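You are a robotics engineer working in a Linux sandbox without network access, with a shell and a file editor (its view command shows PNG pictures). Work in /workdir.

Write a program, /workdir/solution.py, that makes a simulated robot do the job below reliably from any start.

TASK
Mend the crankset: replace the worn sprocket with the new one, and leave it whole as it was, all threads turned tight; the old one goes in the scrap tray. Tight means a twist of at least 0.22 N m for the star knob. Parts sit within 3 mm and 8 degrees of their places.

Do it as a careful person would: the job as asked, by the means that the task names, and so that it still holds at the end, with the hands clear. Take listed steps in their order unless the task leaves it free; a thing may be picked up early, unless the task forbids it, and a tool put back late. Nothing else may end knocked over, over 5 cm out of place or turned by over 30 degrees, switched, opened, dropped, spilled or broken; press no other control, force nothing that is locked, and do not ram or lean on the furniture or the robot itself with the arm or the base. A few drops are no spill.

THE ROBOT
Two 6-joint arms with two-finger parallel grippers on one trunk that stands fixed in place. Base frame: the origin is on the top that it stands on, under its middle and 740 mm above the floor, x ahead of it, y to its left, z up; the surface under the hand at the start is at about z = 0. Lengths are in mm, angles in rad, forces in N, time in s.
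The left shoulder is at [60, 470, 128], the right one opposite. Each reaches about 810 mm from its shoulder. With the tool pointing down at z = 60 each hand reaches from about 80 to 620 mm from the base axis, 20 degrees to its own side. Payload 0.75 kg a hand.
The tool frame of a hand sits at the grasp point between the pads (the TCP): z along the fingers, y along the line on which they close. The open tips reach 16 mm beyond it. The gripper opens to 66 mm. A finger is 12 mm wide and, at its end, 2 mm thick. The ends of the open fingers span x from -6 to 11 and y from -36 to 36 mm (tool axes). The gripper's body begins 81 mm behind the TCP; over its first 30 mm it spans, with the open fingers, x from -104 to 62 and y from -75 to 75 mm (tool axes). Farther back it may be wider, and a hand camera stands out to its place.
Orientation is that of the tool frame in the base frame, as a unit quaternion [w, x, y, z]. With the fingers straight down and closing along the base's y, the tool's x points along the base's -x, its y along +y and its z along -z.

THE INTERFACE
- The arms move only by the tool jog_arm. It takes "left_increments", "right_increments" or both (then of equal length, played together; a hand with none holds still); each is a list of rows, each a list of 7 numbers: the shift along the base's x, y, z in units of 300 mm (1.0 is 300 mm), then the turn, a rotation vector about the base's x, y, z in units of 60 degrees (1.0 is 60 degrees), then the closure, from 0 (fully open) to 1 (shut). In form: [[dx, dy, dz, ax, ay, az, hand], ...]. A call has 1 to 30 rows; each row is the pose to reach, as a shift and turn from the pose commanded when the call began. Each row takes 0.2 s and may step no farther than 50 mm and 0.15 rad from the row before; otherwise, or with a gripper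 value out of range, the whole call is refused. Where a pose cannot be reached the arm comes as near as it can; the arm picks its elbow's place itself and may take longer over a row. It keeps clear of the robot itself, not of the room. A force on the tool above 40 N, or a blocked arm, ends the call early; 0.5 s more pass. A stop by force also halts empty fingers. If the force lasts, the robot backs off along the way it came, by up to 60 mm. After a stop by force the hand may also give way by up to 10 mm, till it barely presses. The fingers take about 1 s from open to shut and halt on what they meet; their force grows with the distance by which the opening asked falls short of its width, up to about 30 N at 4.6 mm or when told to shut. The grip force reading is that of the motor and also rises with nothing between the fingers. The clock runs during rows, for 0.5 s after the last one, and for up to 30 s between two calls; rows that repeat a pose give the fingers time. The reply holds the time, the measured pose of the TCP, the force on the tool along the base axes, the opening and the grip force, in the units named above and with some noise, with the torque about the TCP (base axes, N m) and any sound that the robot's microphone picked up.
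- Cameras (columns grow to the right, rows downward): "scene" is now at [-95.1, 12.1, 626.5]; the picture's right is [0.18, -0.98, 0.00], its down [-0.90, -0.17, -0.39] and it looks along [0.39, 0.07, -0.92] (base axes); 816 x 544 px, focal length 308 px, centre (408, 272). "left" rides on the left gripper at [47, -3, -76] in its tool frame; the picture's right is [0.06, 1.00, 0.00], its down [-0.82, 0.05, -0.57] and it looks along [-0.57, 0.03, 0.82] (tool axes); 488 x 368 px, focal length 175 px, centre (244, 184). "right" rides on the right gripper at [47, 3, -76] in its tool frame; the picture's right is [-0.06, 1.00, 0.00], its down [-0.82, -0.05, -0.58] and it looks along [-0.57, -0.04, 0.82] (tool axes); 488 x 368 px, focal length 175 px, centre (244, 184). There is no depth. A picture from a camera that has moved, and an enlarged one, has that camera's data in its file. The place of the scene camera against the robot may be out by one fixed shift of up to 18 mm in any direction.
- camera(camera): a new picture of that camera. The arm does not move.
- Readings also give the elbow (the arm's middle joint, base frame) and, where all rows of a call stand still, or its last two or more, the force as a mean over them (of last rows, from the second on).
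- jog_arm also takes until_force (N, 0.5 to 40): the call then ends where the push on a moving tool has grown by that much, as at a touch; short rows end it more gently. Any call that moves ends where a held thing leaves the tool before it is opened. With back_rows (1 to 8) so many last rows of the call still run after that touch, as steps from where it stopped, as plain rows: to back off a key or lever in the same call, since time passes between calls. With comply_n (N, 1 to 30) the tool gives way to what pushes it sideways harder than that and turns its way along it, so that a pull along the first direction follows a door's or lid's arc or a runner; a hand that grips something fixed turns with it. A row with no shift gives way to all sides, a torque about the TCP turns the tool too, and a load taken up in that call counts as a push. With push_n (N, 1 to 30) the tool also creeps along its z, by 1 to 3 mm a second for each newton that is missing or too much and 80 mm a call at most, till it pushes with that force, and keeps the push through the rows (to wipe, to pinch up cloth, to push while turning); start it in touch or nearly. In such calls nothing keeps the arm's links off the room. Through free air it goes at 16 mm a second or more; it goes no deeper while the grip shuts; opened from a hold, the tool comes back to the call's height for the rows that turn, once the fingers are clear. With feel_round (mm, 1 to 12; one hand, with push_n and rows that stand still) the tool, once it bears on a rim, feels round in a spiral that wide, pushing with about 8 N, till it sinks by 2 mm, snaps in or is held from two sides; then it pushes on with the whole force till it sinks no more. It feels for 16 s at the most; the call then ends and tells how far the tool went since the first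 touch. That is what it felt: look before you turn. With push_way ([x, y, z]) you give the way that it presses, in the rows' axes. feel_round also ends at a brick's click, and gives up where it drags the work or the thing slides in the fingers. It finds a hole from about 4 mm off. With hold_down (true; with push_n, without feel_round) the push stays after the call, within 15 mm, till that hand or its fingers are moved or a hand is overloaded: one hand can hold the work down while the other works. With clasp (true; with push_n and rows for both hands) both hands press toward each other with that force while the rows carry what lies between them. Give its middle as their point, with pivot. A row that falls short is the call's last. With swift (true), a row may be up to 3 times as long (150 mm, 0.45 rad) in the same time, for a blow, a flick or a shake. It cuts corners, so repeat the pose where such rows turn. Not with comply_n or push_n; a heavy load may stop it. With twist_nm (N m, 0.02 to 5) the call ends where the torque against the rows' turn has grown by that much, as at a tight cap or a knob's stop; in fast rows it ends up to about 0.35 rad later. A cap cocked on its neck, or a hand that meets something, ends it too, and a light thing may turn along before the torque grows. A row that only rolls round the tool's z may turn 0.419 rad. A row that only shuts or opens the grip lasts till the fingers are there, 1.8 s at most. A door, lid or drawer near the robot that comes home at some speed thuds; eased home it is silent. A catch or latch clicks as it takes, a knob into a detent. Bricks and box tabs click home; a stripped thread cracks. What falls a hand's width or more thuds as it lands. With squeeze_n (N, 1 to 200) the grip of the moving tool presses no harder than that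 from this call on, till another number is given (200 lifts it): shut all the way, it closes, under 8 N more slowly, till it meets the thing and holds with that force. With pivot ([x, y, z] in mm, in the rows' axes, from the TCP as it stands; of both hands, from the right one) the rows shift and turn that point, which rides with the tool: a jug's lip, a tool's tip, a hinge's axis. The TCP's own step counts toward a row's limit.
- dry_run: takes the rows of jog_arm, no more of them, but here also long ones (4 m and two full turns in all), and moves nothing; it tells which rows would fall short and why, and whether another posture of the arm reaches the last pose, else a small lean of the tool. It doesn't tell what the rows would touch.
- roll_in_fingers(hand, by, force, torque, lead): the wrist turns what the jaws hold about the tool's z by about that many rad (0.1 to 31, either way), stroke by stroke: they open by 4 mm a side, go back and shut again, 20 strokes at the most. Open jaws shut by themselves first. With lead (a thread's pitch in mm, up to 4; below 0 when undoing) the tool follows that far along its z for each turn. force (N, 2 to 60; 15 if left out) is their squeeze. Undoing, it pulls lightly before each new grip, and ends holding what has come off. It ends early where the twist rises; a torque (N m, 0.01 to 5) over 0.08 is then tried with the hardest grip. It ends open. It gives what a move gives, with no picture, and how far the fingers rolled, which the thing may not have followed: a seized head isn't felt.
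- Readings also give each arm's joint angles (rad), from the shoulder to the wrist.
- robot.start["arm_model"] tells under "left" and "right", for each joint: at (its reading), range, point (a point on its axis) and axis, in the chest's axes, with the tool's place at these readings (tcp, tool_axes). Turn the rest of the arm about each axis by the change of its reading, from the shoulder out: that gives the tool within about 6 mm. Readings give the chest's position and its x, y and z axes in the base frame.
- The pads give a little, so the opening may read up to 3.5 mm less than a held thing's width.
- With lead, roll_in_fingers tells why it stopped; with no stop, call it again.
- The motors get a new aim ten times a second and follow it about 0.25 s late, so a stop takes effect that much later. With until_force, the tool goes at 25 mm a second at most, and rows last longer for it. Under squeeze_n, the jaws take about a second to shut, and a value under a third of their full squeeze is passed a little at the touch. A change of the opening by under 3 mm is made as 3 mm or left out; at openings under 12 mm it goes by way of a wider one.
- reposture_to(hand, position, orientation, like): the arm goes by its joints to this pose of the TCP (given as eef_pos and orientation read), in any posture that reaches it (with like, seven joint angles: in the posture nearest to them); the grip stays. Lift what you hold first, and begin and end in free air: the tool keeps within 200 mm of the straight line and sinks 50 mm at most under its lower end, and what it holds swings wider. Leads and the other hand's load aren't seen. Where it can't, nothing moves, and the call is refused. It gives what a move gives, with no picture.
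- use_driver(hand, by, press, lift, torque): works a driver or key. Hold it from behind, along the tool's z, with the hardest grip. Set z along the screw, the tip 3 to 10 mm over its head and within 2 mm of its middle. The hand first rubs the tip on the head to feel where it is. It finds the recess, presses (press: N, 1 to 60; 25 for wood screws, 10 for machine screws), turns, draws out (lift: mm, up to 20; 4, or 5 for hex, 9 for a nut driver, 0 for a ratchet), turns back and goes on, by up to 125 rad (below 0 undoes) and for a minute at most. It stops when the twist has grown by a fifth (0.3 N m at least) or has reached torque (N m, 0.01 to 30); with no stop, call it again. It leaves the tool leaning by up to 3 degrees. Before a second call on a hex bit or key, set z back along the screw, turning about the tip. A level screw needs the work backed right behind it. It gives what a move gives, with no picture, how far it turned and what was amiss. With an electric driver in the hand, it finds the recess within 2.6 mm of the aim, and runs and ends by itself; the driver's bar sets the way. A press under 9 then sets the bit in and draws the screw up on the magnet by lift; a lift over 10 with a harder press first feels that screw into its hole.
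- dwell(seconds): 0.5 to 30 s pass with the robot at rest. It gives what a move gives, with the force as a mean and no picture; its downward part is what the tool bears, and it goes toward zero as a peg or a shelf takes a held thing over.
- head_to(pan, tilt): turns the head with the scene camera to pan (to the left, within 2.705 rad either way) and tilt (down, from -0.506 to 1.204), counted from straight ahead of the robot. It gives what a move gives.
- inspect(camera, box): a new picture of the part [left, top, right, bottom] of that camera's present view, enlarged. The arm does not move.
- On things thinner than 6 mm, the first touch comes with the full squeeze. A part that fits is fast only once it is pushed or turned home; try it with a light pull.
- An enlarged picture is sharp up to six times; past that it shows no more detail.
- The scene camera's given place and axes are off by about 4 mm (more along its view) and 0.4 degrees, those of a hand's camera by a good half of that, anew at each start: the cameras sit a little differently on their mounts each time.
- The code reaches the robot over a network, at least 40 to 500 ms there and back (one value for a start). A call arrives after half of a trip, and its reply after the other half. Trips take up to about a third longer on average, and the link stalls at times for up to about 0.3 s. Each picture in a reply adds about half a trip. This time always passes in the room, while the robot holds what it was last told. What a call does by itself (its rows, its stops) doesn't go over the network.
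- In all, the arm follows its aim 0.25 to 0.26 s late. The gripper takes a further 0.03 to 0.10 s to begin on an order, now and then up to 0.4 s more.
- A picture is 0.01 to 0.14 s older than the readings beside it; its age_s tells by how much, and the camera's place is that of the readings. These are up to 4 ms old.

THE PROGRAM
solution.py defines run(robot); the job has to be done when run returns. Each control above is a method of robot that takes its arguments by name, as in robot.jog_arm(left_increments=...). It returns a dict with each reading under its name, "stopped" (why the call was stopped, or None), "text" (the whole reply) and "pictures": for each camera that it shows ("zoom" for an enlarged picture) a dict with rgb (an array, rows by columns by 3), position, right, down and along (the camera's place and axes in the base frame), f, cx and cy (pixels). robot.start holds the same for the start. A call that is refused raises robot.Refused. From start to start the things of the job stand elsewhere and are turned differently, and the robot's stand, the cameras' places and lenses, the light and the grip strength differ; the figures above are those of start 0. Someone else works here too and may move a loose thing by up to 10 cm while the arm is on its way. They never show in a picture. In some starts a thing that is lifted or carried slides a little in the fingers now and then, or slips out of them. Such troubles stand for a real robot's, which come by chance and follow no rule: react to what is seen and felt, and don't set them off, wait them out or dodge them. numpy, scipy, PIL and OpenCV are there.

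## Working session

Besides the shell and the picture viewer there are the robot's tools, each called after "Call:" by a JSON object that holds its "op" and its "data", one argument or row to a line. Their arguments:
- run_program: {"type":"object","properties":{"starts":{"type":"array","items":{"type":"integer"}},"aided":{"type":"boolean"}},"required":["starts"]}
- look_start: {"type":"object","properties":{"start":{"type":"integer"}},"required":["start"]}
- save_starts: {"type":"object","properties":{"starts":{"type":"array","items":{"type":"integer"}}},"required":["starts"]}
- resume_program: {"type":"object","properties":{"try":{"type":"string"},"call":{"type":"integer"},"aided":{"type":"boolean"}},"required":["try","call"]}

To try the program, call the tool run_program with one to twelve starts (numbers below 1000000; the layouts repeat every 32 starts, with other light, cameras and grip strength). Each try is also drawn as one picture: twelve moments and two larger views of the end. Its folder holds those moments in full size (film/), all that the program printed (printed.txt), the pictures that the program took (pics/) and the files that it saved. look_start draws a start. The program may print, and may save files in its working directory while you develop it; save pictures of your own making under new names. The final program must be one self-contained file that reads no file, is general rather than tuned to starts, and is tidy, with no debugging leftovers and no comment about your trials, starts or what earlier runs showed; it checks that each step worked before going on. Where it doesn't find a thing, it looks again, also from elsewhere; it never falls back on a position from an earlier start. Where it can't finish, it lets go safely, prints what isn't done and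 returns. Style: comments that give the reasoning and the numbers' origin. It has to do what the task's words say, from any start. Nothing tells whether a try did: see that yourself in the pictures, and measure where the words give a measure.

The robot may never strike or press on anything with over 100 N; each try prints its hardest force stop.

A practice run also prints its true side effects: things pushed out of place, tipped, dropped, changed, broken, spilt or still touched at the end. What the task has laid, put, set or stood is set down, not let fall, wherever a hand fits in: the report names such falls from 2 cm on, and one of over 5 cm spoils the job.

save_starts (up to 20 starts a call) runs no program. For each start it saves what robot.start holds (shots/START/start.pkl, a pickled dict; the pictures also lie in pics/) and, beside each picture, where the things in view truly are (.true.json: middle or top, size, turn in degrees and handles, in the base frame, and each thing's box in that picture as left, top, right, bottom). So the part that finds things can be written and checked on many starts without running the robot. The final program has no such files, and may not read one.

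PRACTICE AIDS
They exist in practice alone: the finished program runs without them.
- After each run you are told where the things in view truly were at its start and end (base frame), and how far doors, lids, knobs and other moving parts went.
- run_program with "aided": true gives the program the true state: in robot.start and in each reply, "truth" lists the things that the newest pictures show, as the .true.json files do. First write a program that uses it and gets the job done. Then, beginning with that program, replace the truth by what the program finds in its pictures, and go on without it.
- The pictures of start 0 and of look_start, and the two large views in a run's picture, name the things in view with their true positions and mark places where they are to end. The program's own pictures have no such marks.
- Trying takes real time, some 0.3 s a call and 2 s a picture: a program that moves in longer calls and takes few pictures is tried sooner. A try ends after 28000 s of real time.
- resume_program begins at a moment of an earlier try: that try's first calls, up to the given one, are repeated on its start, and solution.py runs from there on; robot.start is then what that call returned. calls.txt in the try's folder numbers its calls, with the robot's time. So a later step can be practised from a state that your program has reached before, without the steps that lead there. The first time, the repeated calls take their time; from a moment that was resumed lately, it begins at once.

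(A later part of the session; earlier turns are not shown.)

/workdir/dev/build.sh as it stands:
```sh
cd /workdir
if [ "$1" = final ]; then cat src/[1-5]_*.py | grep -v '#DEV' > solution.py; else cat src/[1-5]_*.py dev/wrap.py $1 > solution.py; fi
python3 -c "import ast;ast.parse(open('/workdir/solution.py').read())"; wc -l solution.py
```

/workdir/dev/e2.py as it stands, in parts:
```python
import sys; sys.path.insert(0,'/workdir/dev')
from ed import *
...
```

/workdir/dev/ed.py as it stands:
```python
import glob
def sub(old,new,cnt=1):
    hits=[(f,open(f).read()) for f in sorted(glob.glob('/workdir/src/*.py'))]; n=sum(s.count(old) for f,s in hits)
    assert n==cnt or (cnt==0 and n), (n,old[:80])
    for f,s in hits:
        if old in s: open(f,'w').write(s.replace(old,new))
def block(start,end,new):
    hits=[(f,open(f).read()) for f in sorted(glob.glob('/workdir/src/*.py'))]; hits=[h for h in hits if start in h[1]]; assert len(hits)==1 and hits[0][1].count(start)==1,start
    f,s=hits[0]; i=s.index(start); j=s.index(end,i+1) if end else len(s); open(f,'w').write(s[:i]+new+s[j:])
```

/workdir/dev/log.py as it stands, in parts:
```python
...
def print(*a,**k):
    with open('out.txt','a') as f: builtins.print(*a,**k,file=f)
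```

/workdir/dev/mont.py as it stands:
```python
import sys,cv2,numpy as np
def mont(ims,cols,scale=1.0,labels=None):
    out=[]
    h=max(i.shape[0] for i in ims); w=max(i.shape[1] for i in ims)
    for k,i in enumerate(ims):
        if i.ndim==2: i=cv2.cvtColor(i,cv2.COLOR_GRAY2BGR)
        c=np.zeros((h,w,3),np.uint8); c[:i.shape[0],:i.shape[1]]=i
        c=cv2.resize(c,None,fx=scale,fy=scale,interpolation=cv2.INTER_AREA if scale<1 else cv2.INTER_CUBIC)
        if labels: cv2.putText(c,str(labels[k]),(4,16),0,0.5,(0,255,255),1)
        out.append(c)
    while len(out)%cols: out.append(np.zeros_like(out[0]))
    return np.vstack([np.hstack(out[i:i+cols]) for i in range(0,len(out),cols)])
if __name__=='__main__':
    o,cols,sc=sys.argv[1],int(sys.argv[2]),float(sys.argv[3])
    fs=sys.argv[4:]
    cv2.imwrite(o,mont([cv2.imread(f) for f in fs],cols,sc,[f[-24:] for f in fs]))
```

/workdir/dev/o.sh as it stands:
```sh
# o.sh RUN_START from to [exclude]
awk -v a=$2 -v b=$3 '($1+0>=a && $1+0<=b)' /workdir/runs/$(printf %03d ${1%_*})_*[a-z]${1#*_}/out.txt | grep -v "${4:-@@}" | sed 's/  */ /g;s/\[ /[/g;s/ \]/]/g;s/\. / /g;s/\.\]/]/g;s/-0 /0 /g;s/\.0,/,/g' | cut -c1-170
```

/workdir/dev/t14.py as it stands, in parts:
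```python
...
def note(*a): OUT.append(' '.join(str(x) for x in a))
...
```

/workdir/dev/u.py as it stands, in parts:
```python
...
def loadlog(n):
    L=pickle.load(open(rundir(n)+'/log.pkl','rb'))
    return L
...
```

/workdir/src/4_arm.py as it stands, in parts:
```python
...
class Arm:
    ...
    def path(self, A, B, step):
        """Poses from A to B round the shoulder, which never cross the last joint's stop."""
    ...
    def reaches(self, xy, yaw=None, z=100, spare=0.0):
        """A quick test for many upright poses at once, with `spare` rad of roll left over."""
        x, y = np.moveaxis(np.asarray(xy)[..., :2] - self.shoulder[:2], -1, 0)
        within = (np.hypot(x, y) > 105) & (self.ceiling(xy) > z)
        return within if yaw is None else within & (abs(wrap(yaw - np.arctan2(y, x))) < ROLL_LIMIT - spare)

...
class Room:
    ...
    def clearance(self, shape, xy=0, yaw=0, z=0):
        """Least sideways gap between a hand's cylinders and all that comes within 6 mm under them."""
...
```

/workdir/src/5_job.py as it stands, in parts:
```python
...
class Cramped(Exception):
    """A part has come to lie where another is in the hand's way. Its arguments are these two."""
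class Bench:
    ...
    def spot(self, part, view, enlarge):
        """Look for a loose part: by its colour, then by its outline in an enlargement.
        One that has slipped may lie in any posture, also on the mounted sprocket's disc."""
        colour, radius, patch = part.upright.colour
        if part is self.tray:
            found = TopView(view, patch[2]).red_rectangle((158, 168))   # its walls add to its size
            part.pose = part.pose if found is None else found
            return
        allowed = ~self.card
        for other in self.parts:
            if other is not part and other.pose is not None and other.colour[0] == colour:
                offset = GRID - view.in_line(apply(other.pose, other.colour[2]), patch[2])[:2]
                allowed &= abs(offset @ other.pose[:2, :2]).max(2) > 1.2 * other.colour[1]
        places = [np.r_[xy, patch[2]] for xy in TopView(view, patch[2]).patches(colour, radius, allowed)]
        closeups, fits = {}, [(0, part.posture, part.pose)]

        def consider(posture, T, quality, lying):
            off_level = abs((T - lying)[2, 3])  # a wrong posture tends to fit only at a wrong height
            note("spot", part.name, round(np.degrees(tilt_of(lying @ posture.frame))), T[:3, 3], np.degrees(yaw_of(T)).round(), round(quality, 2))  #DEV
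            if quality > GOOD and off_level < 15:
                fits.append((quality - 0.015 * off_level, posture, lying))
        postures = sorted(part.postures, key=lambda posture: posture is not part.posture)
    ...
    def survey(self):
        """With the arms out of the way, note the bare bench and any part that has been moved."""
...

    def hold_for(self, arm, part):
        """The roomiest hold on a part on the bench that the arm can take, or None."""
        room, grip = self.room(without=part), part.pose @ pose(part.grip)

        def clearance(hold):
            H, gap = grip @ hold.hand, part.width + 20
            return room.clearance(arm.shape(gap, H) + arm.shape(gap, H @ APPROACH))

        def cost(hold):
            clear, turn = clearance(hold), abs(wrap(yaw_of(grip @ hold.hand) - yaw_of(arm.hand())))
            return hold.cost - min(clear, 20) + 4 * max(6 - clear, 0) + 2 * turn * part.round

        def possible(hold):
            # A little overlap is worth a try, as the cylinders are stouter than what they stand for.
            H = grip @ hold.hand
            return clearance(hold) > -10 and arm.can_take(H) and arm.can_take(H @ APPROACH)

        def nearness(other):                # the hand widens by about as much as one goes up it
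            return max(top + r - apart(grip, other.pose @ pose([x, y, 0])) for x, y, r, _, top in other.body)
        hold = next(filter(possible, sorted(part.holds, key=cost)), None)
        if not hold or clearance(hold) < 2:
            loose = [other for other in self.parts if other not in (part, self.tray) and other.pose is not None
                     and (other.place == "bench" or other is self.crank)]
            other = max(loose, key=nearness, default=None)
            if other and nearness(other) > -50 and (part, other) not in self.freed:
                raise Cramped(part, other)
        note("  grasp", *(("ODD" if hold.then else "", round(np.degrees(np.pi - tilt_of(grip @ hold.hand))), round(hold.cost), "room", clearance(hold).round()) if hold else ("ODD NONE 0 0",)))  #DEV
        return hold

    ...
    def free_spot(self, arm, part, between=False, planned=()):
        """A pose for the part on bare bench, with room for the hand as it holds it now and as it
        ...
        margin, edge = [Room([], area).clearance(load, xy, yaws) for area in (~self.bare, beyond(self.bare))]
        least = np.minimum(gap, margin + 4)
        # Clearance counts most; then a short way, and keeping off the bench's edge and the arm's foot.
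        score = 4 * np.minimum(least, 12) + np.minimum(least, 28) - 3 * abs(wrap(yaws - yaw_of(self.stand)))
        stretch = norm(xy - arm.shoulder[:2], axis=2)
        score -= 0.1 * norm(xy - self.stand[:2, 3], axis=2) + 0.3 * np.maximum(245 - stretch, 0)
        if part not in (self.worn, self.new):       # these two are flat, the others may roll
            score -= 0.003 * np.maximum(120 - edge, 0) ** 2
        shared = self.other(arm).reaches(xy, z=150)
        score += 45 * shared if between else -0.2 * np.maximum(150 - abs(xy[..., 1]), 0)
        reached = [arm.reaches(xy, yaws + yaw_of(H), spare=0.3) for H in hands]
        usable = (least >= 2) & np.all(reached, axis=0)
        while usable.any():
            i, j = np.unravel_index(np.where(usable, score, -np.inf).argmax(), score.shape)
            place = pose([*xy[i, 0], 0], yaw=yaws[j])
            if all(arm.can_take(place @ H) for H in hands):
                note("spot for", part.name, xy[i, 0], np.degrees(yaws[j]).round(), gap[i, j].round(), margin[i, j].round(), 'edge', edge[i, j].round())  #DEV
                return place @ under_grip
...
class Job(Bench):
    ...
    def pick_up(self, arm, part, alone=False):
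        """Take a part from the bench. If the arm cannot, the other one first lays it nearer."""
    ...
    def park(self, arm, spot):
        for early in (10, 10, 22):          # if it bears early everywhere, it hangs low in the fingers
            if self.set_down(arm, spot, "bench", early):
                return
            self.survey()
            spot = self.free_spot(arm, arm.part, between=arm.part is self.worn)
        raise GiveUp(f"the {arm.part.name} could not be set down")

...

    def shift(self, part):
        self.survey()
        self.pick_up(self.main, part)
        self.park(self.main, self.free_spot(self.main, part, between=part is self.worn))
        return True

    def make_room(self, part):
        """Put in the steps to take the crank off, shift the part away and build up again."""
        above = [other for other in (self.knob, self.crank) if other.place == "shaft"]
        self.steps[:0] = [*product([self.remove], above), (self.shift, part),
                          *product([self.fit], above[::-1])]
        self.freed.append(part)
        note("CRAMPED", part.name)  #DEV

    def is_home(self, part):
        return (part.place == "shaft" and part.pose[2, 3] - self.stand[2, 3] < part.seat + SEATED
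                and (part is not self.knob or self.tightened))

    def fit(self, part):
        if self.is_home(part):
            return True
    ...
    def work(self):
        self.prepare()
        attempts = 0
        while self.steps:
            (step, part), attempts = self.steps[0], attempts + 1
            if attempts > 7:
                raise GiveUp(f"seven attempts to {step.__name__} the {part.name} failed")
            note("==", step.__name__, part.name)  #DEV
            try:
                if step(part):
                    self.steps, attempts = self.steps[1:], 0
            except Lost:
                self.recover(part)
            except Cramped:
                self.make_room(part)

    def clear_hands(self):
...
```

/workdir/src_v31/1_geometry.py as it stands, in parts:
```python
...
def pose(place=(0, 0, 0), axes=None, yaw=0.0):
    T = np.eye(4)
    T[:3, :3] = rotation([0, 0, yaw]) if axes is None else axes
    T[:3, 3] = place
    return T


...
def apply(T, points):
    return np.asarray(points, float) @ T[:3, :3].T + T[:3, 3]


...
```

```bash
cd /workdir && cat > /tmp/e.py <<'EOF'
import sys; sys.path.insert(0,'/workdir/dev')
from ed import *
block("""
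        def nearness(other):""", """        note("  grasp",""", """        hold = next(filter(possible, sorted(part.holds, key=cost)), None)
        if not hold or clearance(hold) < 2:
            for other in self.crowding(part):
                if {part, other} not in self.freed:
                    raise Cramped(part, other)
""")
sub("""    def hold_for(self, arm, part):
""", """    def crowding(self, part):
        \"\"\"The parts that may be in the hand's way at this one and can be moved, the nearest first.\"\"\"
        def gap(other):                     # over its first 70 mm, the hand widens as much as it rises
            tops = apply(other.pose, other.body[:, [0, 1, 4]])
            distances = norm((tops - apply(part.pose, part.grip))[:, :2], axis=1)
            return min(distances - other.body[:, 2] - np.minimum(tops[:, 2], 70))
        movable = [other for other in self.parts if other not in (part, self.tray) and other.pose is not None
                   and (other.place == "bench" or other is self.crank)]
        return sorted((other for other in movable if gap(other) < 40), key=gap)

    def hold_for(self, arm, part):
""")
block("""    def shift(self, part):""", """    def is_home""", """    def shift(self, part):
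        self.survey()
        self.pick_up(self.main, part)
        # Another of its kind is pictured where it lay, so that it does not end up there again.
        self.park(self.main, self.free_spot(self.main, part, part is self.worn, [(part, part.pose)]))
        return True

    def make_room(self, part, other):
        \"\"\"Put in the steps to shift the other away. If that is the mounted crank, the part itself
        is shifted while the crank is off.\"\"\"
        if other.place == "bench":
            self.steps[:0] = [(self.shift, other)]
        else:
            above = [top for top in (self.knob, self.crank) if top.place == "shaft"]
            self.steps[:0] = [*product([self.remove], above), (self.shift, part),
                              *product([self.fit], above[::-1])]
        self.freed.append({part, other})
        note("CRAMPED", part.name, other.name)  #DEV

""")
sub("""            except Cramped:
                self.make_room(part)
""", """            except Cramped as cramped:
                self.make_room(*cramped.args)
""")
EOF
python3 /tmp/e.py; bash dev/build.sh; cat dev/x_cramp.py; cat dev/x_slip.py; ls dev/x_*
```

```text
2017 solution.py

# ---- a part is laid near the crank's place, unknown to the program (development only)
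fit0 = Job.fit
def fit(self, part):
    if part is self.crank and not hasattr(self, 'injected'):
        self.injected = True; arm = self.main
        rng = np.random.default_rng(int(abs(arm.q).sum() * 1e6))
        p = self.knob if rng.random() < 0.7 else self.worn
        self.pick_up(arm, p); room = self.room(p); r = p.body[:, 2].max()
        for k in range(3000):
            xy = apply(self.stand, (rng.uniform(-90, 140), rng.uniform(-110, 110), 0))[:2]; spot = pose([*xy, 0], yaw=rng.uniform(-3, 3))
            if room.clearance([(0, 0, r, 0)], xy) > 4 and Room([], ~self.bare).clearance([(0, 0, 15, 0)], xy) > 0 and room.clearance(arm.shape(p.width + 20, arm.placing(spot))) > 5 and arm.can_take(arm.placing(spot)): break
        else: spot = p.spot
        old = p.spot; self.park(arm, spot); note('INJECT', p.name, (inv(self.stand) @ p.pose)[:2, 3], k); p.pose = old
    return fit0(self, part)
Job.fit = fit

# ---- injected slips (development only)
SLIP = dict(rng=None, left=None, key=None, done=set())
WHICH = ('star knob', 'crank', 'spacer')
send0 = Arm.send
def send(self, aims):
    S = SLIP
    if S['rng'] is None: S['rng'] = np.random.default_rng(int(abs(self.q).sum() * 1e6))
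    if self.part is None: S['left'] = None; S['key'] = None
    elif S['key'] is None:
        S['key'] = key = (self.part.name, self.hand()[2, 3] > 60)
        if key not in S['done'] and self.part.name in WHICH and S['rng'].random() < 0.6: S['left'] = int(S['rng'].integers(8, 40))
        S['done'].add(key)
    if S['left'] is not None:
        if S['left'] < len(aims):
            k, S['left'] = S['left'], None
            if k: send0(self, aims[:k])
            note('INJECT', self.part.name, self.held()[:3, 3])
            self.closure = 1 - (self.gap + 6) / 66; send0(self, [self.aim] * 2)
            self.closure = 1.0; self.aim_known = False
            return send0(self, [self.aim] * 2)
        S['left'] -= len(aims)
    return send0(self, aims)
Arm.send = send
dev/x_cramp.py
dev/x_knob.py
dev/x_lift.py
dev/x_map.py
dev/x_rot.py
dev/x_slip.py
dev/x_slip2.py
dev/x_tray.py
```

```bash
cd /workdir && cat > /tmp/e.py <<'EOF'
import sys; sys.path.insert(0,'/workdir/dev')
from ed import *
sub("""        # Another of its kind is pictured where it lay, so that it does not end up there again.
        self.park(self.main, self.free_spot(self.main, part, part is self.worn, [(part, part.pose)]))
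""", """        self.park(self.main, self.free_spot(self.main, part, between=part is self.worn))
""")
sub("""        shared = self.other(arm).reaches(xy, z=150)
""", """        for other in self.parts:
            if {part, other} in self.freed and other.pose is not None:      # once too close is enough
                score -= 0.3 * np.maximum(180 - norm(xy - other.pose[:2, 3], axis=2), 0)
        shared = self.other(arm).reaches(xy, z=150)
""")
EOF
python3 /tmp/e.py; bash dev/build.sh
```

```text
2019 solution.py
```

Call:
{"op": "run_program", "data": {
  "starts": [117,121,124,125,126,127,128,129,130,131,132,133],
  "aided": true
}}

```text
start 117: the program ran to its end; ended at 1003 s after 622 calls; force stops 0; side effects: none; picture: runs/034_start117/film.png
truly, at the start (base frame, mm): new sprocket middle [15.0, -177.0, 11.0], turned -138.0 degrees; shaft spacer middle [150.0, -140.0, 80.0], turned -90.0 degrees; crank arm middle [102.0, -140.0, 122.0], turned -180.0 degrees; star knob middle [150.0, -140.0, 119.0], turned -90.0 degrees; worn sprocket middle [150.0, -140.0, 61.0], turned -90.0 degrees; scrap tray top [130.0, 260.0, 4.0], turned -90.0 degrees; sealed grease tub middle [520.0, -420.0, 30.0], turned -103.0 degrees; scrap tray middle [130.0, 260.0, 16.0], turned -90.0 degrees
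truly, at the end (base frame, mm): new sprocket middle [150.0, -140.0, 61.0], turned -90.0 degrees; shaft spacer middle [150.0, -140.0, 80.0], turned -90.0 degrees; crank arm middle [102.0, -139.0, 122.0], turned 179.0 degrees; star knob middle [150.0, -140.0, 119.0], turned -27.0 degrees; worn sprocket middle [129.0, 259.0, 15.0], turned -179.0 degrees; scrap tray top [130.0, 259.0, 4.0], turned -90.0 degrees; sealed grease tub middle [520.0, -420.0, 30.0], turned -103.0 degrees; scrap tray middle [130.0, 259.0, 16.0], turned -90.0 degrees
The new sprocket is on, the star knob is tight and the worn one is in the tray.
calls 623 time 1003.3 cpu 33

start 121: the program ran to its end; ended at 1228 s after 740 calls; force stops 0; side effects: none; picture: runs/034_start121/film.png
truly, at the start (base frame, mm): new sprocket middle [138.0, 18.0, 11.0], turned 79.0 degrees; shaft spacer middle [0.0, 190.0, 80.0], turned 90.0 degrees; crank arm middle [48.0, 190.0, 122.0], turned 0.0 degrees; star knob middle [0.0, 190.0, 119.0], turned 90.0 degrees; worn sprocket middle [0.0, 190.0, 61.0], turned 90.0 degrees; scrap tray top [20.0, -210.0, 4.0], turned 90.0 degrees
truly, at the end (base frame, mm): new sprocket middle [0.0, 190.0, 61.0], turned 90.0 degrees; shaft spacer middle [0.0, 190.0, 80.0], turned 90.0 degrees; crank arm middle [48.0, 189.0, 122.0], turned -1.0 degrees; star knob middle [0.0, 190.0, 119.0], turned -149.0 degrees; worn sprocket middle [17.0, -211.0, 15.0], turned -95.0 degrees; scrap tray top [20.0, -209.0, 4.0], turned 90.0 degrees
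The new sprocket is on, the star knob is tight and the worn one is in the tray.
calls 741 time 1228.3 cpu 77

start 124: the program ran to its end; ended at 1003 s after 556 calls; force stops 0; side effects: none; picture: runs/034_start124/film.png
truly, at the start (base frame, mm): new sprocket middle [133.0, 59.0, 11.0], turned 43.0 degrees; shaft spacer middle [50.0, 190.0, 80.0], turned 90.0 degrees; crank arm middle [98.0, 190.0, 122.0], turned 0.0 degrees; star knob middle [50.0, 190.0, 119.0], turned 90.0 degrees; worn sprocket middle [50.0, 190.0, 61.0], turned 90.0 degrees; scrap tray top [70.0, -210.0, 4.0], turned 90.0 degrees
truly, at the end (base frame, mm): new sprocket middle [50.0, 190.0, 61.0], turned 0.0 degrees; shaft spacer middle [50.0, 190.0, 80.0], turned 90.0 degrees; crank arm middle [98.0, 189.0, 122.0], turned -2.0 degrees; star knob middle [50.0, 190.0, 119.0], turned 180.0 degrees; worn sprocket middle [68.0, -209.0, 15.0], turned 89.0 degrees; scrap tray top [70.0, -209.0, 4.0], turned 90.0 degrees
The new sprocket is on, the star knob is tight and the worn one is in the tray.
calls 557 time 1003.3 cpu 28

start 125: the program ran to its end; ended at 1083 s after 578 calls; force stops 0; side effects: none; picture: runs/034_start125/film.png
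truly, at the start (base frame, mm): new sprocket middle [172.0, 66.0, 11.0], turned 40.0 degrees; shaft spacer middle [150.0, 240.0, 80.0], turned 90.0 degrees; crank arm middle [198.0, 240.0, 122.0], turned 0.0 degrees; star knob middle [150.0, 240.0, 119.0], turned 90.0 degrees; worn sprocket middle [150.0, 240.0, 61.0], turned 90.0 degrees; scrap tray top [170.0, -160.0, 4.0], turned 90.0 degrees
truly, at the end (base frame, mm): new sprocket middle [150.0, 240.0, 61.0], turned 0.0 degrees; shaft spacer middle [150.0, 240.0, 80.0], turned 90.0 degrees; crank arm middle [198.0, 240.0, 122.0], turned -1.0 degrees; star knob middle [150.0, 240.0, 119.0], turned -145.0 degrees; worn sprocket middle [168.0, -158.0, 15.0], turned 90.0 degrees; scrap tray top [170.0, -159.0, 4.0], turned 90.0 degrees
The new sprocket is on, the star knob is tight and the worn one is in the tray.
calls 579 time 1082.6 cpu 29

start 126: the program ran to its end; ended at 900 s after 582 calls; force stops 0; side effects: none; picture: runs/034_start126/film.png
truly, at the start (base frame, mm): new sprocket middle [-1.0, -170.0, 11.0], turned 96.0 degrees; shaft spacer middle [150.0, -240.0, 80.0], turned -90.0 degrees; crank arm middle [102.0, -240.0, 122.0], turned -180.0 degrees; star knob middle [150.0, -240.0, 119.0], turned -90.0 degrees; worn sprocket middle [150.0, -240.0, 61.0], turned -90.0 degrees; scrap tray top [130.0, 160.0, 4.0], turned -90.0 degrees; sealed grease tub middle [520.0, -520.0, 30.0], turned -103.0 degrees
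truly, at the end (base frame, mm): new sprocket middle [150.0, -240.0, 61.0], turned 90.0 degrees; shaft spacer middle [150.0, -240.0, 80.0], turned -90.0 degrees; crank arm middle [102.0, -238.0, 122.0], turned 178.0 degrees; star knob middle [150.0, -240.0, 119.0], turned -28.0 degrees; worn sprocket middle [130.0, 160.0, 15.0], turned -91.0 degrees; scrap tray top [130.0, 160.0, 4.0], turned -90.0 degrees; sealed grease tub middle [520.0, -520.0, 30.0], turned -103.0 degrees
The new sprocket is on, the star knob is tight and the worn one is in the tray.
calls 583 time 899.6 cpu 31

start 127: the program ran to its end; ended at 880 s after 576 calls; force stops 0; side effects: none; picture: runs/034_start127/film.png
truly, at the start (base frame, mm): new sprocket middle [193.0, 118.0, 11.0], turned 150.0 degrees; shaft spacer middle [50.0, 240.0, 80.0], turned 90.0 degrees; crank arm middle [98.0, 240.0, 122.0], turned 0.0 degrees; star knob middle [50.0, 240.0, 119.0], turned 90.0 degrees; worn sprocket middle [50.0, 240.0, 61.0], turned 90.0 degrees; scrap tray top [70.0, -160.0, 4.0], turned 90.0 degrees
truly, at the end (base frame, mm): new sprocket middle [50.0, 240.0, 61.0], turned 180.0 degrees; shaft spacer middle [50.0, 240.0, 80.0], turned 90.0 degrees; crank arm middle [98.0, 240.0, 122.0], turned 0.0 degrees; star knob middle [50.0, 240.0, 119.0], turned -164.0 degrees; worn sprocket middle [68.0, -160.0, 15.0], turned 60.0 degrees; scrap tray top [70.0, -159.0, 4.0], turned 90.0 degrees
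The new sprocket is on, the star knob is tight and the worn one is in the tray.
calls 577 time 879.8 cpu 33

start 128: the program ran to its end; ended at 1038 s after 595 calls; force stops 0; side effects: none; picture: runs/034_start128/film.png
truly, at the start (base frame, mm): new sprocket middle [19.0, -202.0, 11.0], turned -49.0 degrees; shaft spacer middle [150.0, -140.0, 80.0], turned -90.0 degrees; crank arm middle [102.0, -140.0, 122.0], turned -180.0 degrees; star knob middle [150.0, -140.0, 119.0], turned -90.0 degrees; worn sprocket middle [150.0, -140.0, 61.0], turned -90.0 degrees; scrap tray top [130.0, 260.0, 4.0], turned -90.0 degrees; sealed grease tub middle [520.0, -420.0, 30.0], turned -103.0 degrees; scrap tray middle [130.0, 260.0, 16.0], turned -90.0 degrees
truly, at the end (base frame, mm): new sprocket middle [150.0, -140.0, 61.0], turned -90.0 degrees; shaft spacer middle [150.0, -140.0, 80.0], turned -90.0 degrees; crank arm middle [102.0, -138.0, 122.0], turned 177.0 degrees; star knob middle [150.0, -140.0, 119.0], turned -27.0 degrees; worn sprocket middle [128.0, 255.0, 15.0], turned -73.0 degrees; scrap tray top [130.0, 260.0, 4.0], turned -90.0 degrees; sealed grease tub middle [520.0, -420.0, 30.0], turned -103.0 degrees; scrap tray middle [130.0, 260.0, 16.0], turned -90.0 degrees
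The new sprocket is on, the star knob is tight and the worn one is in the tray.
calls 596 time 1037.4 cpu 30

start 129: the program ran to its end; ended at 905 s after 559 calls; force stops 0; side effects: none; picture: runs/034_start129/film.png
truly, at the start (base frame, mm): new sprocket middle [156.0, -9.0, 11.0], turned 86.0 degrees; shaft spacer middle [50.0, 240.0, 80.0], turned 90.0 degrees; crank arm middle [98.0, 240.0, 122.0], turned 0.0 degrees; star knob middle [50.0, 240.0, 119.0], turned 90.0 degrees; worn sprocket middle [50.0, 240.0, 61.0], turned 90.0 degrees; scrap tray top [70.0, -160.0, 4.0], turned 90.0 degrees
truly, at the end (base frame, mm): new sprocket middle [50.0, 240.0, 61.0], turned 90.0 degrees; shaft spacer middle [50.0, 240.0, 80.0], turned 90.0 degrees; crank arm middle [98.0, 239.0, 122.0], turned -2.0 degrees; star knob middle [50.0, 240.0, 119.0], turned -164.0 degrees; worn sprocket middle [68.0, -160.0, 15.0], turned 93.0 degrees; scrap tray top [70.0, -159.0, 4.0], turned 90.0 degrees
The new sprocket is on, the star knob is tight and the worn one is in the tray.
calls 560 time 904.6 cpu 28

start 130: the program ran to its end; ended at 666 s after 354 calls; force stops 0; side effects: none; picture: runs/034_start130/film.png
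truly, at the start (base frame, mm): new sprocket middle [154.0, 80.0, 11.0], turned -145.0 degrees; shaft spacer middle [50.0, 240.0, 80.0], turned 90.0 degrees; crank arm middle [98.0, 240.0, 122.0], turned 0.0 degrees; star knob middle [50.0, 240.0, 119.0], turned 90.0 degrees; worn sprocket middle [50.0, 240.0, 61.0], turned 90.0 degrees; scrap tray top [70.0, -160.0, 4.0], turned 90.0 degrees
truly, at the end (base frame, mm): new sprocket middle [50.0, 240.0, 61.0], turned 90.0 degrees; shaft spacer middle [65.0, 105.0, 9.0], turned 95.0 degrees; crank arm middle [-35.0, 136.0, 32.0], turned -31.0 degrees; star knob middle [207.0, 179.0, 14.0], turned 127.0 degrees; worn sprocket middle [207.0, 37.0, 11.0], turned 0.0 degrees; scrap tray top [70.0, -160.0, 4.0], turned 90.0 degrees
Stopped: the spacer lies where neither hand can get at it. Not done: fit the spacer; fit the crank; fit the star knob; scrap the worn sprocket.
calls 355 time 663.1 cpu 44

start 131: the program ran to its end; ended at 900 s after 553 calls; force stops 0; side effects: none; picture: runs/034_start131/film.png
truly, at the start (base frame, mm): new sprocket middle [186.0, 177.0, 11.0], turned -108.0 degrees; shaft spacer middle [50.0, 240.0, 80.0], turned 90.0 degrees; crank arm middle [98.0, 240.0, 122.0], turned 0.0 degrees; star knob middle [50.0, 240.0, 119.0], turned 90.0 degrees; worn sprocket middle [50.0, 240.0, 61.0], turned 90.0 degrees; scrap tray top [70.0, -160.0, 4.0], turned 90.0 degrees
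truly, at the end (base frame, mm): new sprocket middle [50.0, 240.0, 61.0], turned -90.0 degrees; shaft spacer middle [50.0, 240.0, 80.0], turned 90.0 degrees; crank arm middle [98.0, 239.0, 122.0], turned -2.0 degrees; star knob middle [50.0, 240.0, 119.0], turned -163.0 degrees; worn sprocket middle [68.0, -159.0, 15.0], turned 91.0 degrees; scrap tray top [70.0, -160.0, 4.0], turned 90.0 degrees
The new sprocket is on, the star knob is tight and the worn one is in the tray.
calls 554 time 899.7 cpu 28

start 132: the program ran to its end; ended at 930 s after 585 calls; force stops 0; side effects: none; picture: runs/034_start132/film.png
truly, at the start (base frame, mm): new sprocket middle [165.0, 46.0, 11.0], turned -145.0 degrees; shaft spacer middle [100.0, 190.0, 80.0], turned 90.0 degrees; crank arm middle [148.0, 190.0, 122.0], turned 0.0 degrees; star knob middle [100.0, 190.0, 119.0], turned 90.0 degrees; worn sprocket middle [100.0, 190.0, 61.0], turned 90.0 degrees; scrap tray top [120.0, -210.0, 4.0], turned 90.0 degrees; scrap tray middle [120.0, -210.0, 16.0], turned 90.0 degrees
truly, at the end (base frame, mm): new sprocket middle [100.0, 190.0, 61.0], turned 180.0 degrees; shaft spacer middle [100.0, 190.0, 80.0], turned 90.0 degrees; crank arm middle [148.0, 188.0, 122.0], turned -2.0 degrees; star knob middle [100.0, 190.0, 119.0], turned -163.0 degrees; worn sprocket middle [117.0, -215.0, 15.0], turned 92.0 degrees; scrap tray top [120.0, -210.0, 4.0], turned 90.0 degrees; scrap tray middle [120.0, -210.0, 16.0], turned 90.0 degrees
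The new sprocket is on, the star knob is tight and the worn one is in the tray.
calls 586 time 929.5 cpu 28

start 133: the program ran to its end; ended at 886 s after 554 calls; force stops 0; side effects: none; picture: runs/034_start133/film.png
truly, at the start (base frame, mm): new sprocket middle [194.0, 68.0, 11.0], turned 98.0 degrees; shaft spacer middle [100.0, 240.0, 80.0], turned 90.0 degrees; crank arm middle [148.0, 240.0, 122.0], turned 0.0 degrees; star knob middle [100.0, 240.0, 119.0], turned 90.0 degrees; worn sprocket middle [100.0, 240.0, 61.0], turned 90.0 degrees; scrap tray top [120.0, -160.0, 4.0], turned 90.0 degrees
truly, at the end (base frame, mm): new sprocket middle [100.0, 240.0, 61.0], turned 90.0 degrees; shaft spacer middle [100.0, 240.0, 80.0], turned 90.0 degrees; crank arm middle [148.0, 238.0, 122.0], turned -2.0 degrees; star knob middle [100.0, 240.0, 119.0], turned -148.0 degrees; worn sprocket middle [119.0, -159.0, 15.0], turned 89.0 degrees; scrap tray top [120.0, -159.0, 4.0], turned 90.0 degrees
The new sprocket is on, the star knob is tight and the worn one is in the tray.
calls 555 time 886.1 cpu 34
```

```bash
cd /workdir && python3 dev/s.py 34 | cut -c1-130 | head -70; bash dev/o.sh 34_130 0 10000 "reach\|lower\|travel\|undo\|pull\|sighting\|calib" | grep -i "spacer\|grasp\|CRAMP" | cut -c1-130 | tail -22; cd dev; python3 - <<'EOF'
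from u import *
L=loadlog('34_130')
for i in range(290,355):
    if L[i][0]=='dry_run': print(i,L[i][2]['text'][9:170])
EOF
```

```text
## 034_start117
   179 spot crank 0 [247.4 -283.8 1.1] -180.0 0.84
   223 LOST worn [134.6 16.3 44.9]
   233 spot worn 0 [141.1 19 -3.2] -30.0 0.91
   233 == remove worn
## 034_start121
   154 STOPPED None ["left hand out of reach, approached as far as the arm can: row 3 (row 3: the arm would meet the robot's body;
   299 wiggles 2 fit new sprocket
   381 LOST crank [-181.6 363.8 44.1]
   393 spot crank 91 [-129.7 312.5 -1.3] -5.0 0.71
   394 == fit crank
   396 grasp ODD 0 14 room 9.0
   423 grasp ODD 39 0 room 78.0
   461 grip crank [-0.1 0.1 5.6 -0.1 6.1 -0.3] [50 0.6 13.1] 0.94 17.2 T[50, 187, 169.0],0,6
## 034_start124
   302 grasp 0 0 room 2.0
## 034_start125
   337 AGAIN crank
## 034_start126
## 034_start127
   563 grip worn [0.6 -0.3 -6.4 -0.1 0.3 -2.5] [-0.7 -0.2 26.8] 0.86 31.2 T[70, -162, 34.0],60,1
## 034_start128
## 034_start129
   539 ASIDE [6 6] 1.0
## 034_start130
   231 SOUND heard: thud
   231 LOST worn [128.4 65.7 148.5]
   244 spot worn 13 [107.8 119.7 9.2] 86.0 0.88
   244 == remove worn
   257 ASIDE [6 -12] -3.0
   261 grip new [-1.8 -0.4 -6.5 -1.3 7.3 2.8] [1.5 -0 29.7] 0.87 30.8 T[52, 241, 140.0],93,8
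   295 CRAMPED spacer worn
   302 spot worn 12 [106.2 104.2 7.1] -16.0 0.87
   328 == fit spacer
   333 grasp ODD 40 0 room 52.0
   342 sighting 0.45
   344 sighting 0.6
   346 sighting 0.5
   348 sighting 0.53
   354 spot spacer 0 [69 103.3 -1.7] 4.0 0.83
   354 Traceback (most recent call last):
## 034_start131
## 034_start132
## 034_start133
   212 LOST worn [102.7 239.2 91.1]
   222 == remove worn
   242 reach 5 [-2 0.5 -8.5 0.7 -0 -0.3] [2 -2 -4]
243 spot spacer 90 [-108.6 262.2 -0.5] 71.0 0.28
243 spot spacer 90 [18 116 -0.5] -104.0 0.27
246 grasp 0 1 room 11.0
295 == fit spacer
295 CRAMPED spacer worn sprocket
298 spot spacer 0 [16 112.9 0.8] 16.0 0.31
299 spot spacer 0 [15.9 112.9 1] 15.0 0.35
300 spot spacer 0 [-109.3 268.8 -0.6] -34.0 0.23
301 spot spacer 0 [233.4 -561.8 1.1] 34.0 0.32
301 spot spacer 90 [19.2 119.5 0.1] 66.0 0.32
301 spot spacer 90 [18.7 113.7 0.3] -60.0 0.47
301 spot spacer 90 [-108.7 262 -0.5] 71.0 0.28
301 spot spacer 90 [236.6 -557.2 2.8] 30.0 0.67
304 grasp 12 0 room 39.0
328 == fit spacer
333 grasp ODD 40 0 room 52.0
351 spot spacer 90 [67.7 103.2 -1.8] -144.0 0.3
352 spot spacer 90 [18.2 119.8 -0] 99.0 0.4
353 spot spacer 90 [233 -558.4 4.2] -148.0 0.7
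354 spot spacer 90 [-108.6 262.1 -0.4] 71.0 0.28
354 spot spacer 0 [69 103.3 -1.7] 4.0 0.83
<run_path>.GiveUp: the spacer lies where neither hand can get at it
303  is in reach
304  is in reach
315  is in reach
316  is in reach
332  is in reach
333  is in reach
```

```bash
cd /workdir && cat dev/show.py; bash dev/o.sh 34_130 186 232 "reach\|lower" | cut -c1-140;  bash dev/o.sh 34_130 232 246 "reach\|lower\|spot crank" | cut -c1-140; cd dev; python3 show.py 34_130 296 297 301 354; bash o.sh 34_121 150 158
```

```text
# show.py RUN idx... : pictures with their fitted outlines
from u import *
def drawn(L,k,s=1):
    p=pic(L[k]); im=np.clip(p['rgb'][:,:,::-1]*1.3,0,255).astype('uint8').copy()
    for T,uv,good in L[k][3].get('fits',[]):
        for u,g in zip(uv,good): cv2.circle(im,(int(round(u[0])),int(round(u[1]))),1,(0,255,0) if g else (255,0,255),-1)
    return im if im.shape[1]<500 else cv2.resize(im,(552,368),interpolation=cv2.INTER_AREA)
if __name__=='__main__':
    ims=[];lab=[]
    for a in sys.argv[1:]:
        if '_' in a: L=loadlog(a); r=a
        else: ims.append(drawn(L,int(a))); lab.append(r+':'+a)
    cv2.imwrite('/workdir/dev/m.png',mont(ims,min(3,len(ims)),1,lab))
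187 spot for worn sprocket [210 -39] 0.0 24.0 17.0 edge 32.0
189 spot for spacer [75 105] 0.0 23.0 24.0 edge 206.0
189 travel [54 239 160] -0.0 z 316.0 2 12 12
191 stand [0 0.3 -0.3 0 0.1 0] 0.88
201 shut spacer 24.8 [0 -2 2]
202 travel [75 105 45] -0.0 z 149.0 2 12 12
204 grip spacer [0 0.2 2.5 0 -0.2 -0] [0.2 -0.1 17.2] 0.99 24.8 T[74, 110, 32.0],90,0
213 locate spacer [75 105.3 1.9] [-0.1 0.1 1.9 -0.1 -0.2 0.1] 0.93 T[72, 109, 9.0],89,0
213 == remove worn sprocket
213 travel [295 470 315] 87.0 z 315.0 2 12 12
218 spot for worn sprocket [210 -39] 0.0 24.0 18.0 edge 32.0
218 travel [54 239 160] -0.0 z 317.0 2 12 12
220 stand [0.4 -0.3 0.1 0 0 0] 0.87
229 shut worn sprocket 31.2 [0 -4 8]
230 travel [210 -39 48] 0.0 z 151.0 2 12 12
231 SOUND heard: thud
231 STOPPED stopped in row 11 (left hand): the held thing left the tool; the commanded pose is now the measured one [] [128.4 65.7 148.5] [-
231 LOST worn sprocket [128.4 65.7 148.5]
233 travel [295 470 315] 81.0 z 315.0 2 12 12
239 aim [21.3 -7.6 0] [[-4.2 -14.8 24.8 -0.3 -27.1 -3.5]
241 spot spacer 0 [16 113 0.7] 15.0 0.29
242 spot spacer 0 [-109.1 269.3 -1.5] -34.0 0.25
243 spot spacer 0 [16 112.8 0.1] 14.0 0.35
243 spot spacer 90 [19.2 119.7 -0.1] 66.0 0.27
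243 spot spacer 90 [-108.6 262.2 -0.5] 71.0 0.28
243 spot spacer 90 [18 116 -0.5] -104.0 0.27
244 spot worn sprocket 0 [113.3 124.7 0.9] -1.0 0.35
244 spot worn sprocket 13 [107.8 119.7 9.2] 86.0 0.88
244 == remove worn sprocket
244 == fit new sprocket
246 grasp 0 1 room 11.0
246 travel [159 78 72] 140.0 z 320.0 2 12 12
150 reach 4 [0.6 1.7 2.3 0.4 -0.6 -0.8] [-1 -1 -5]
151 lower 5 [-1.5 -0.1 12.2 0.3 -0.1 0.5] [0 1 3]
152 lower 5 [-0.9 -1.7 8.7 -0.1 -0.1 -0.2] [-2 0 4]
153 lower 5 [-0.8 -0.8 6 -0.2 -0.2 -0.3] [0 -1 8]
154 STOPPED None ["left hand out of reach, approached as far as the arm can: row 3 (row 3: the arm would meet the robot's body; short by 3.0 mm and 0.0 rad)"] [-61.9 320.
154 lower 5 [-0.8 -0.9 6 -0.2 -0.2 -0.3] [2 1 13]
158 locate star knob [-61.3 320.3 0.3] [-0.6 0.3 0.3 0.2 -0.2 0] 0.98 T[-64, 320, 14.0],99,0
158 == remove crank
158 travel [295 470 315] 99.0 z 315.0 2 12 12Traceback (most recent call last):
  File "/workdir/dev/show.py", line 12, in <module>
    else: ims.append(drawn(L,int(a))); lab.append(r+':'+a)
                     ~~~~~^^^^^^^^^^
  File "/workdir/dev/show.py", line 4, in drawn
    p=pic(L[k]); im=np.clip(p['rgb'][:,:,::-1]*1.3,0,255).astype('uint8').copy()
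  File "/workdir/dev/u.py", line 15, in pic
    p=dict(list(e[2]['pictures'].values())[0]); p['rgb']=cv2.imdecode(p['rgb'],1); return p
           ~~~~~~~~~~~~~~~~~~~~~~~~~~~~~~~^^^
IndexError: list index out of range
```

View /workdir/dev/m.png

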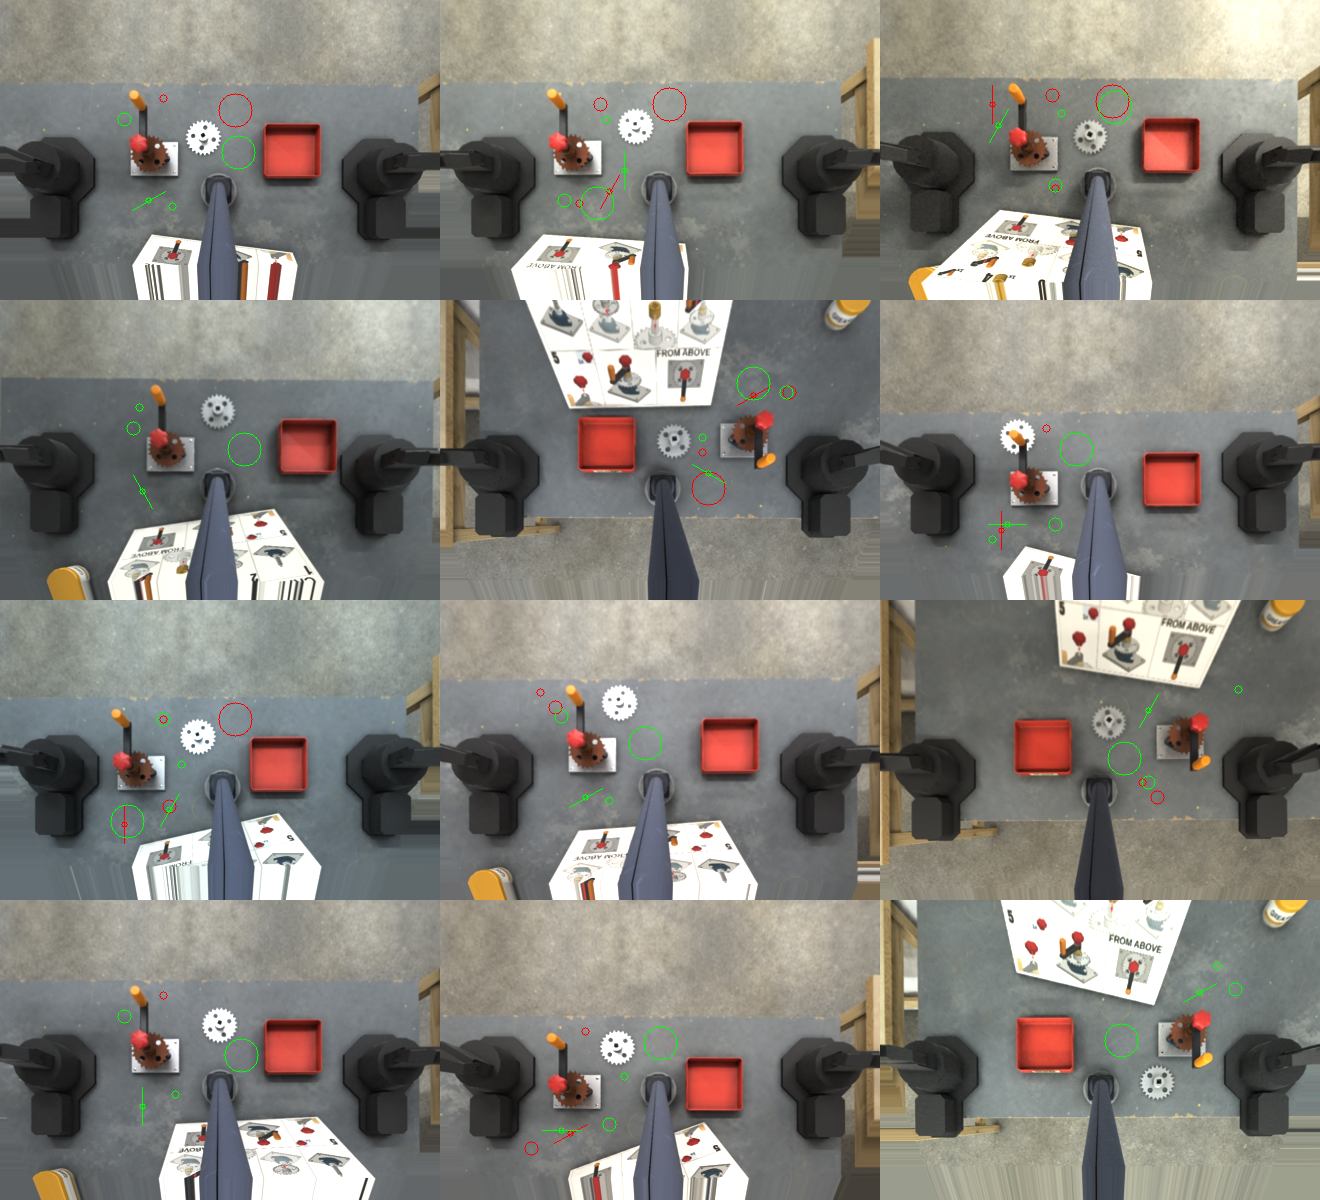

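```bash
cd /workdir/dev; python3 show.py 34_130 244 301 344
```

```text
(no output)
```

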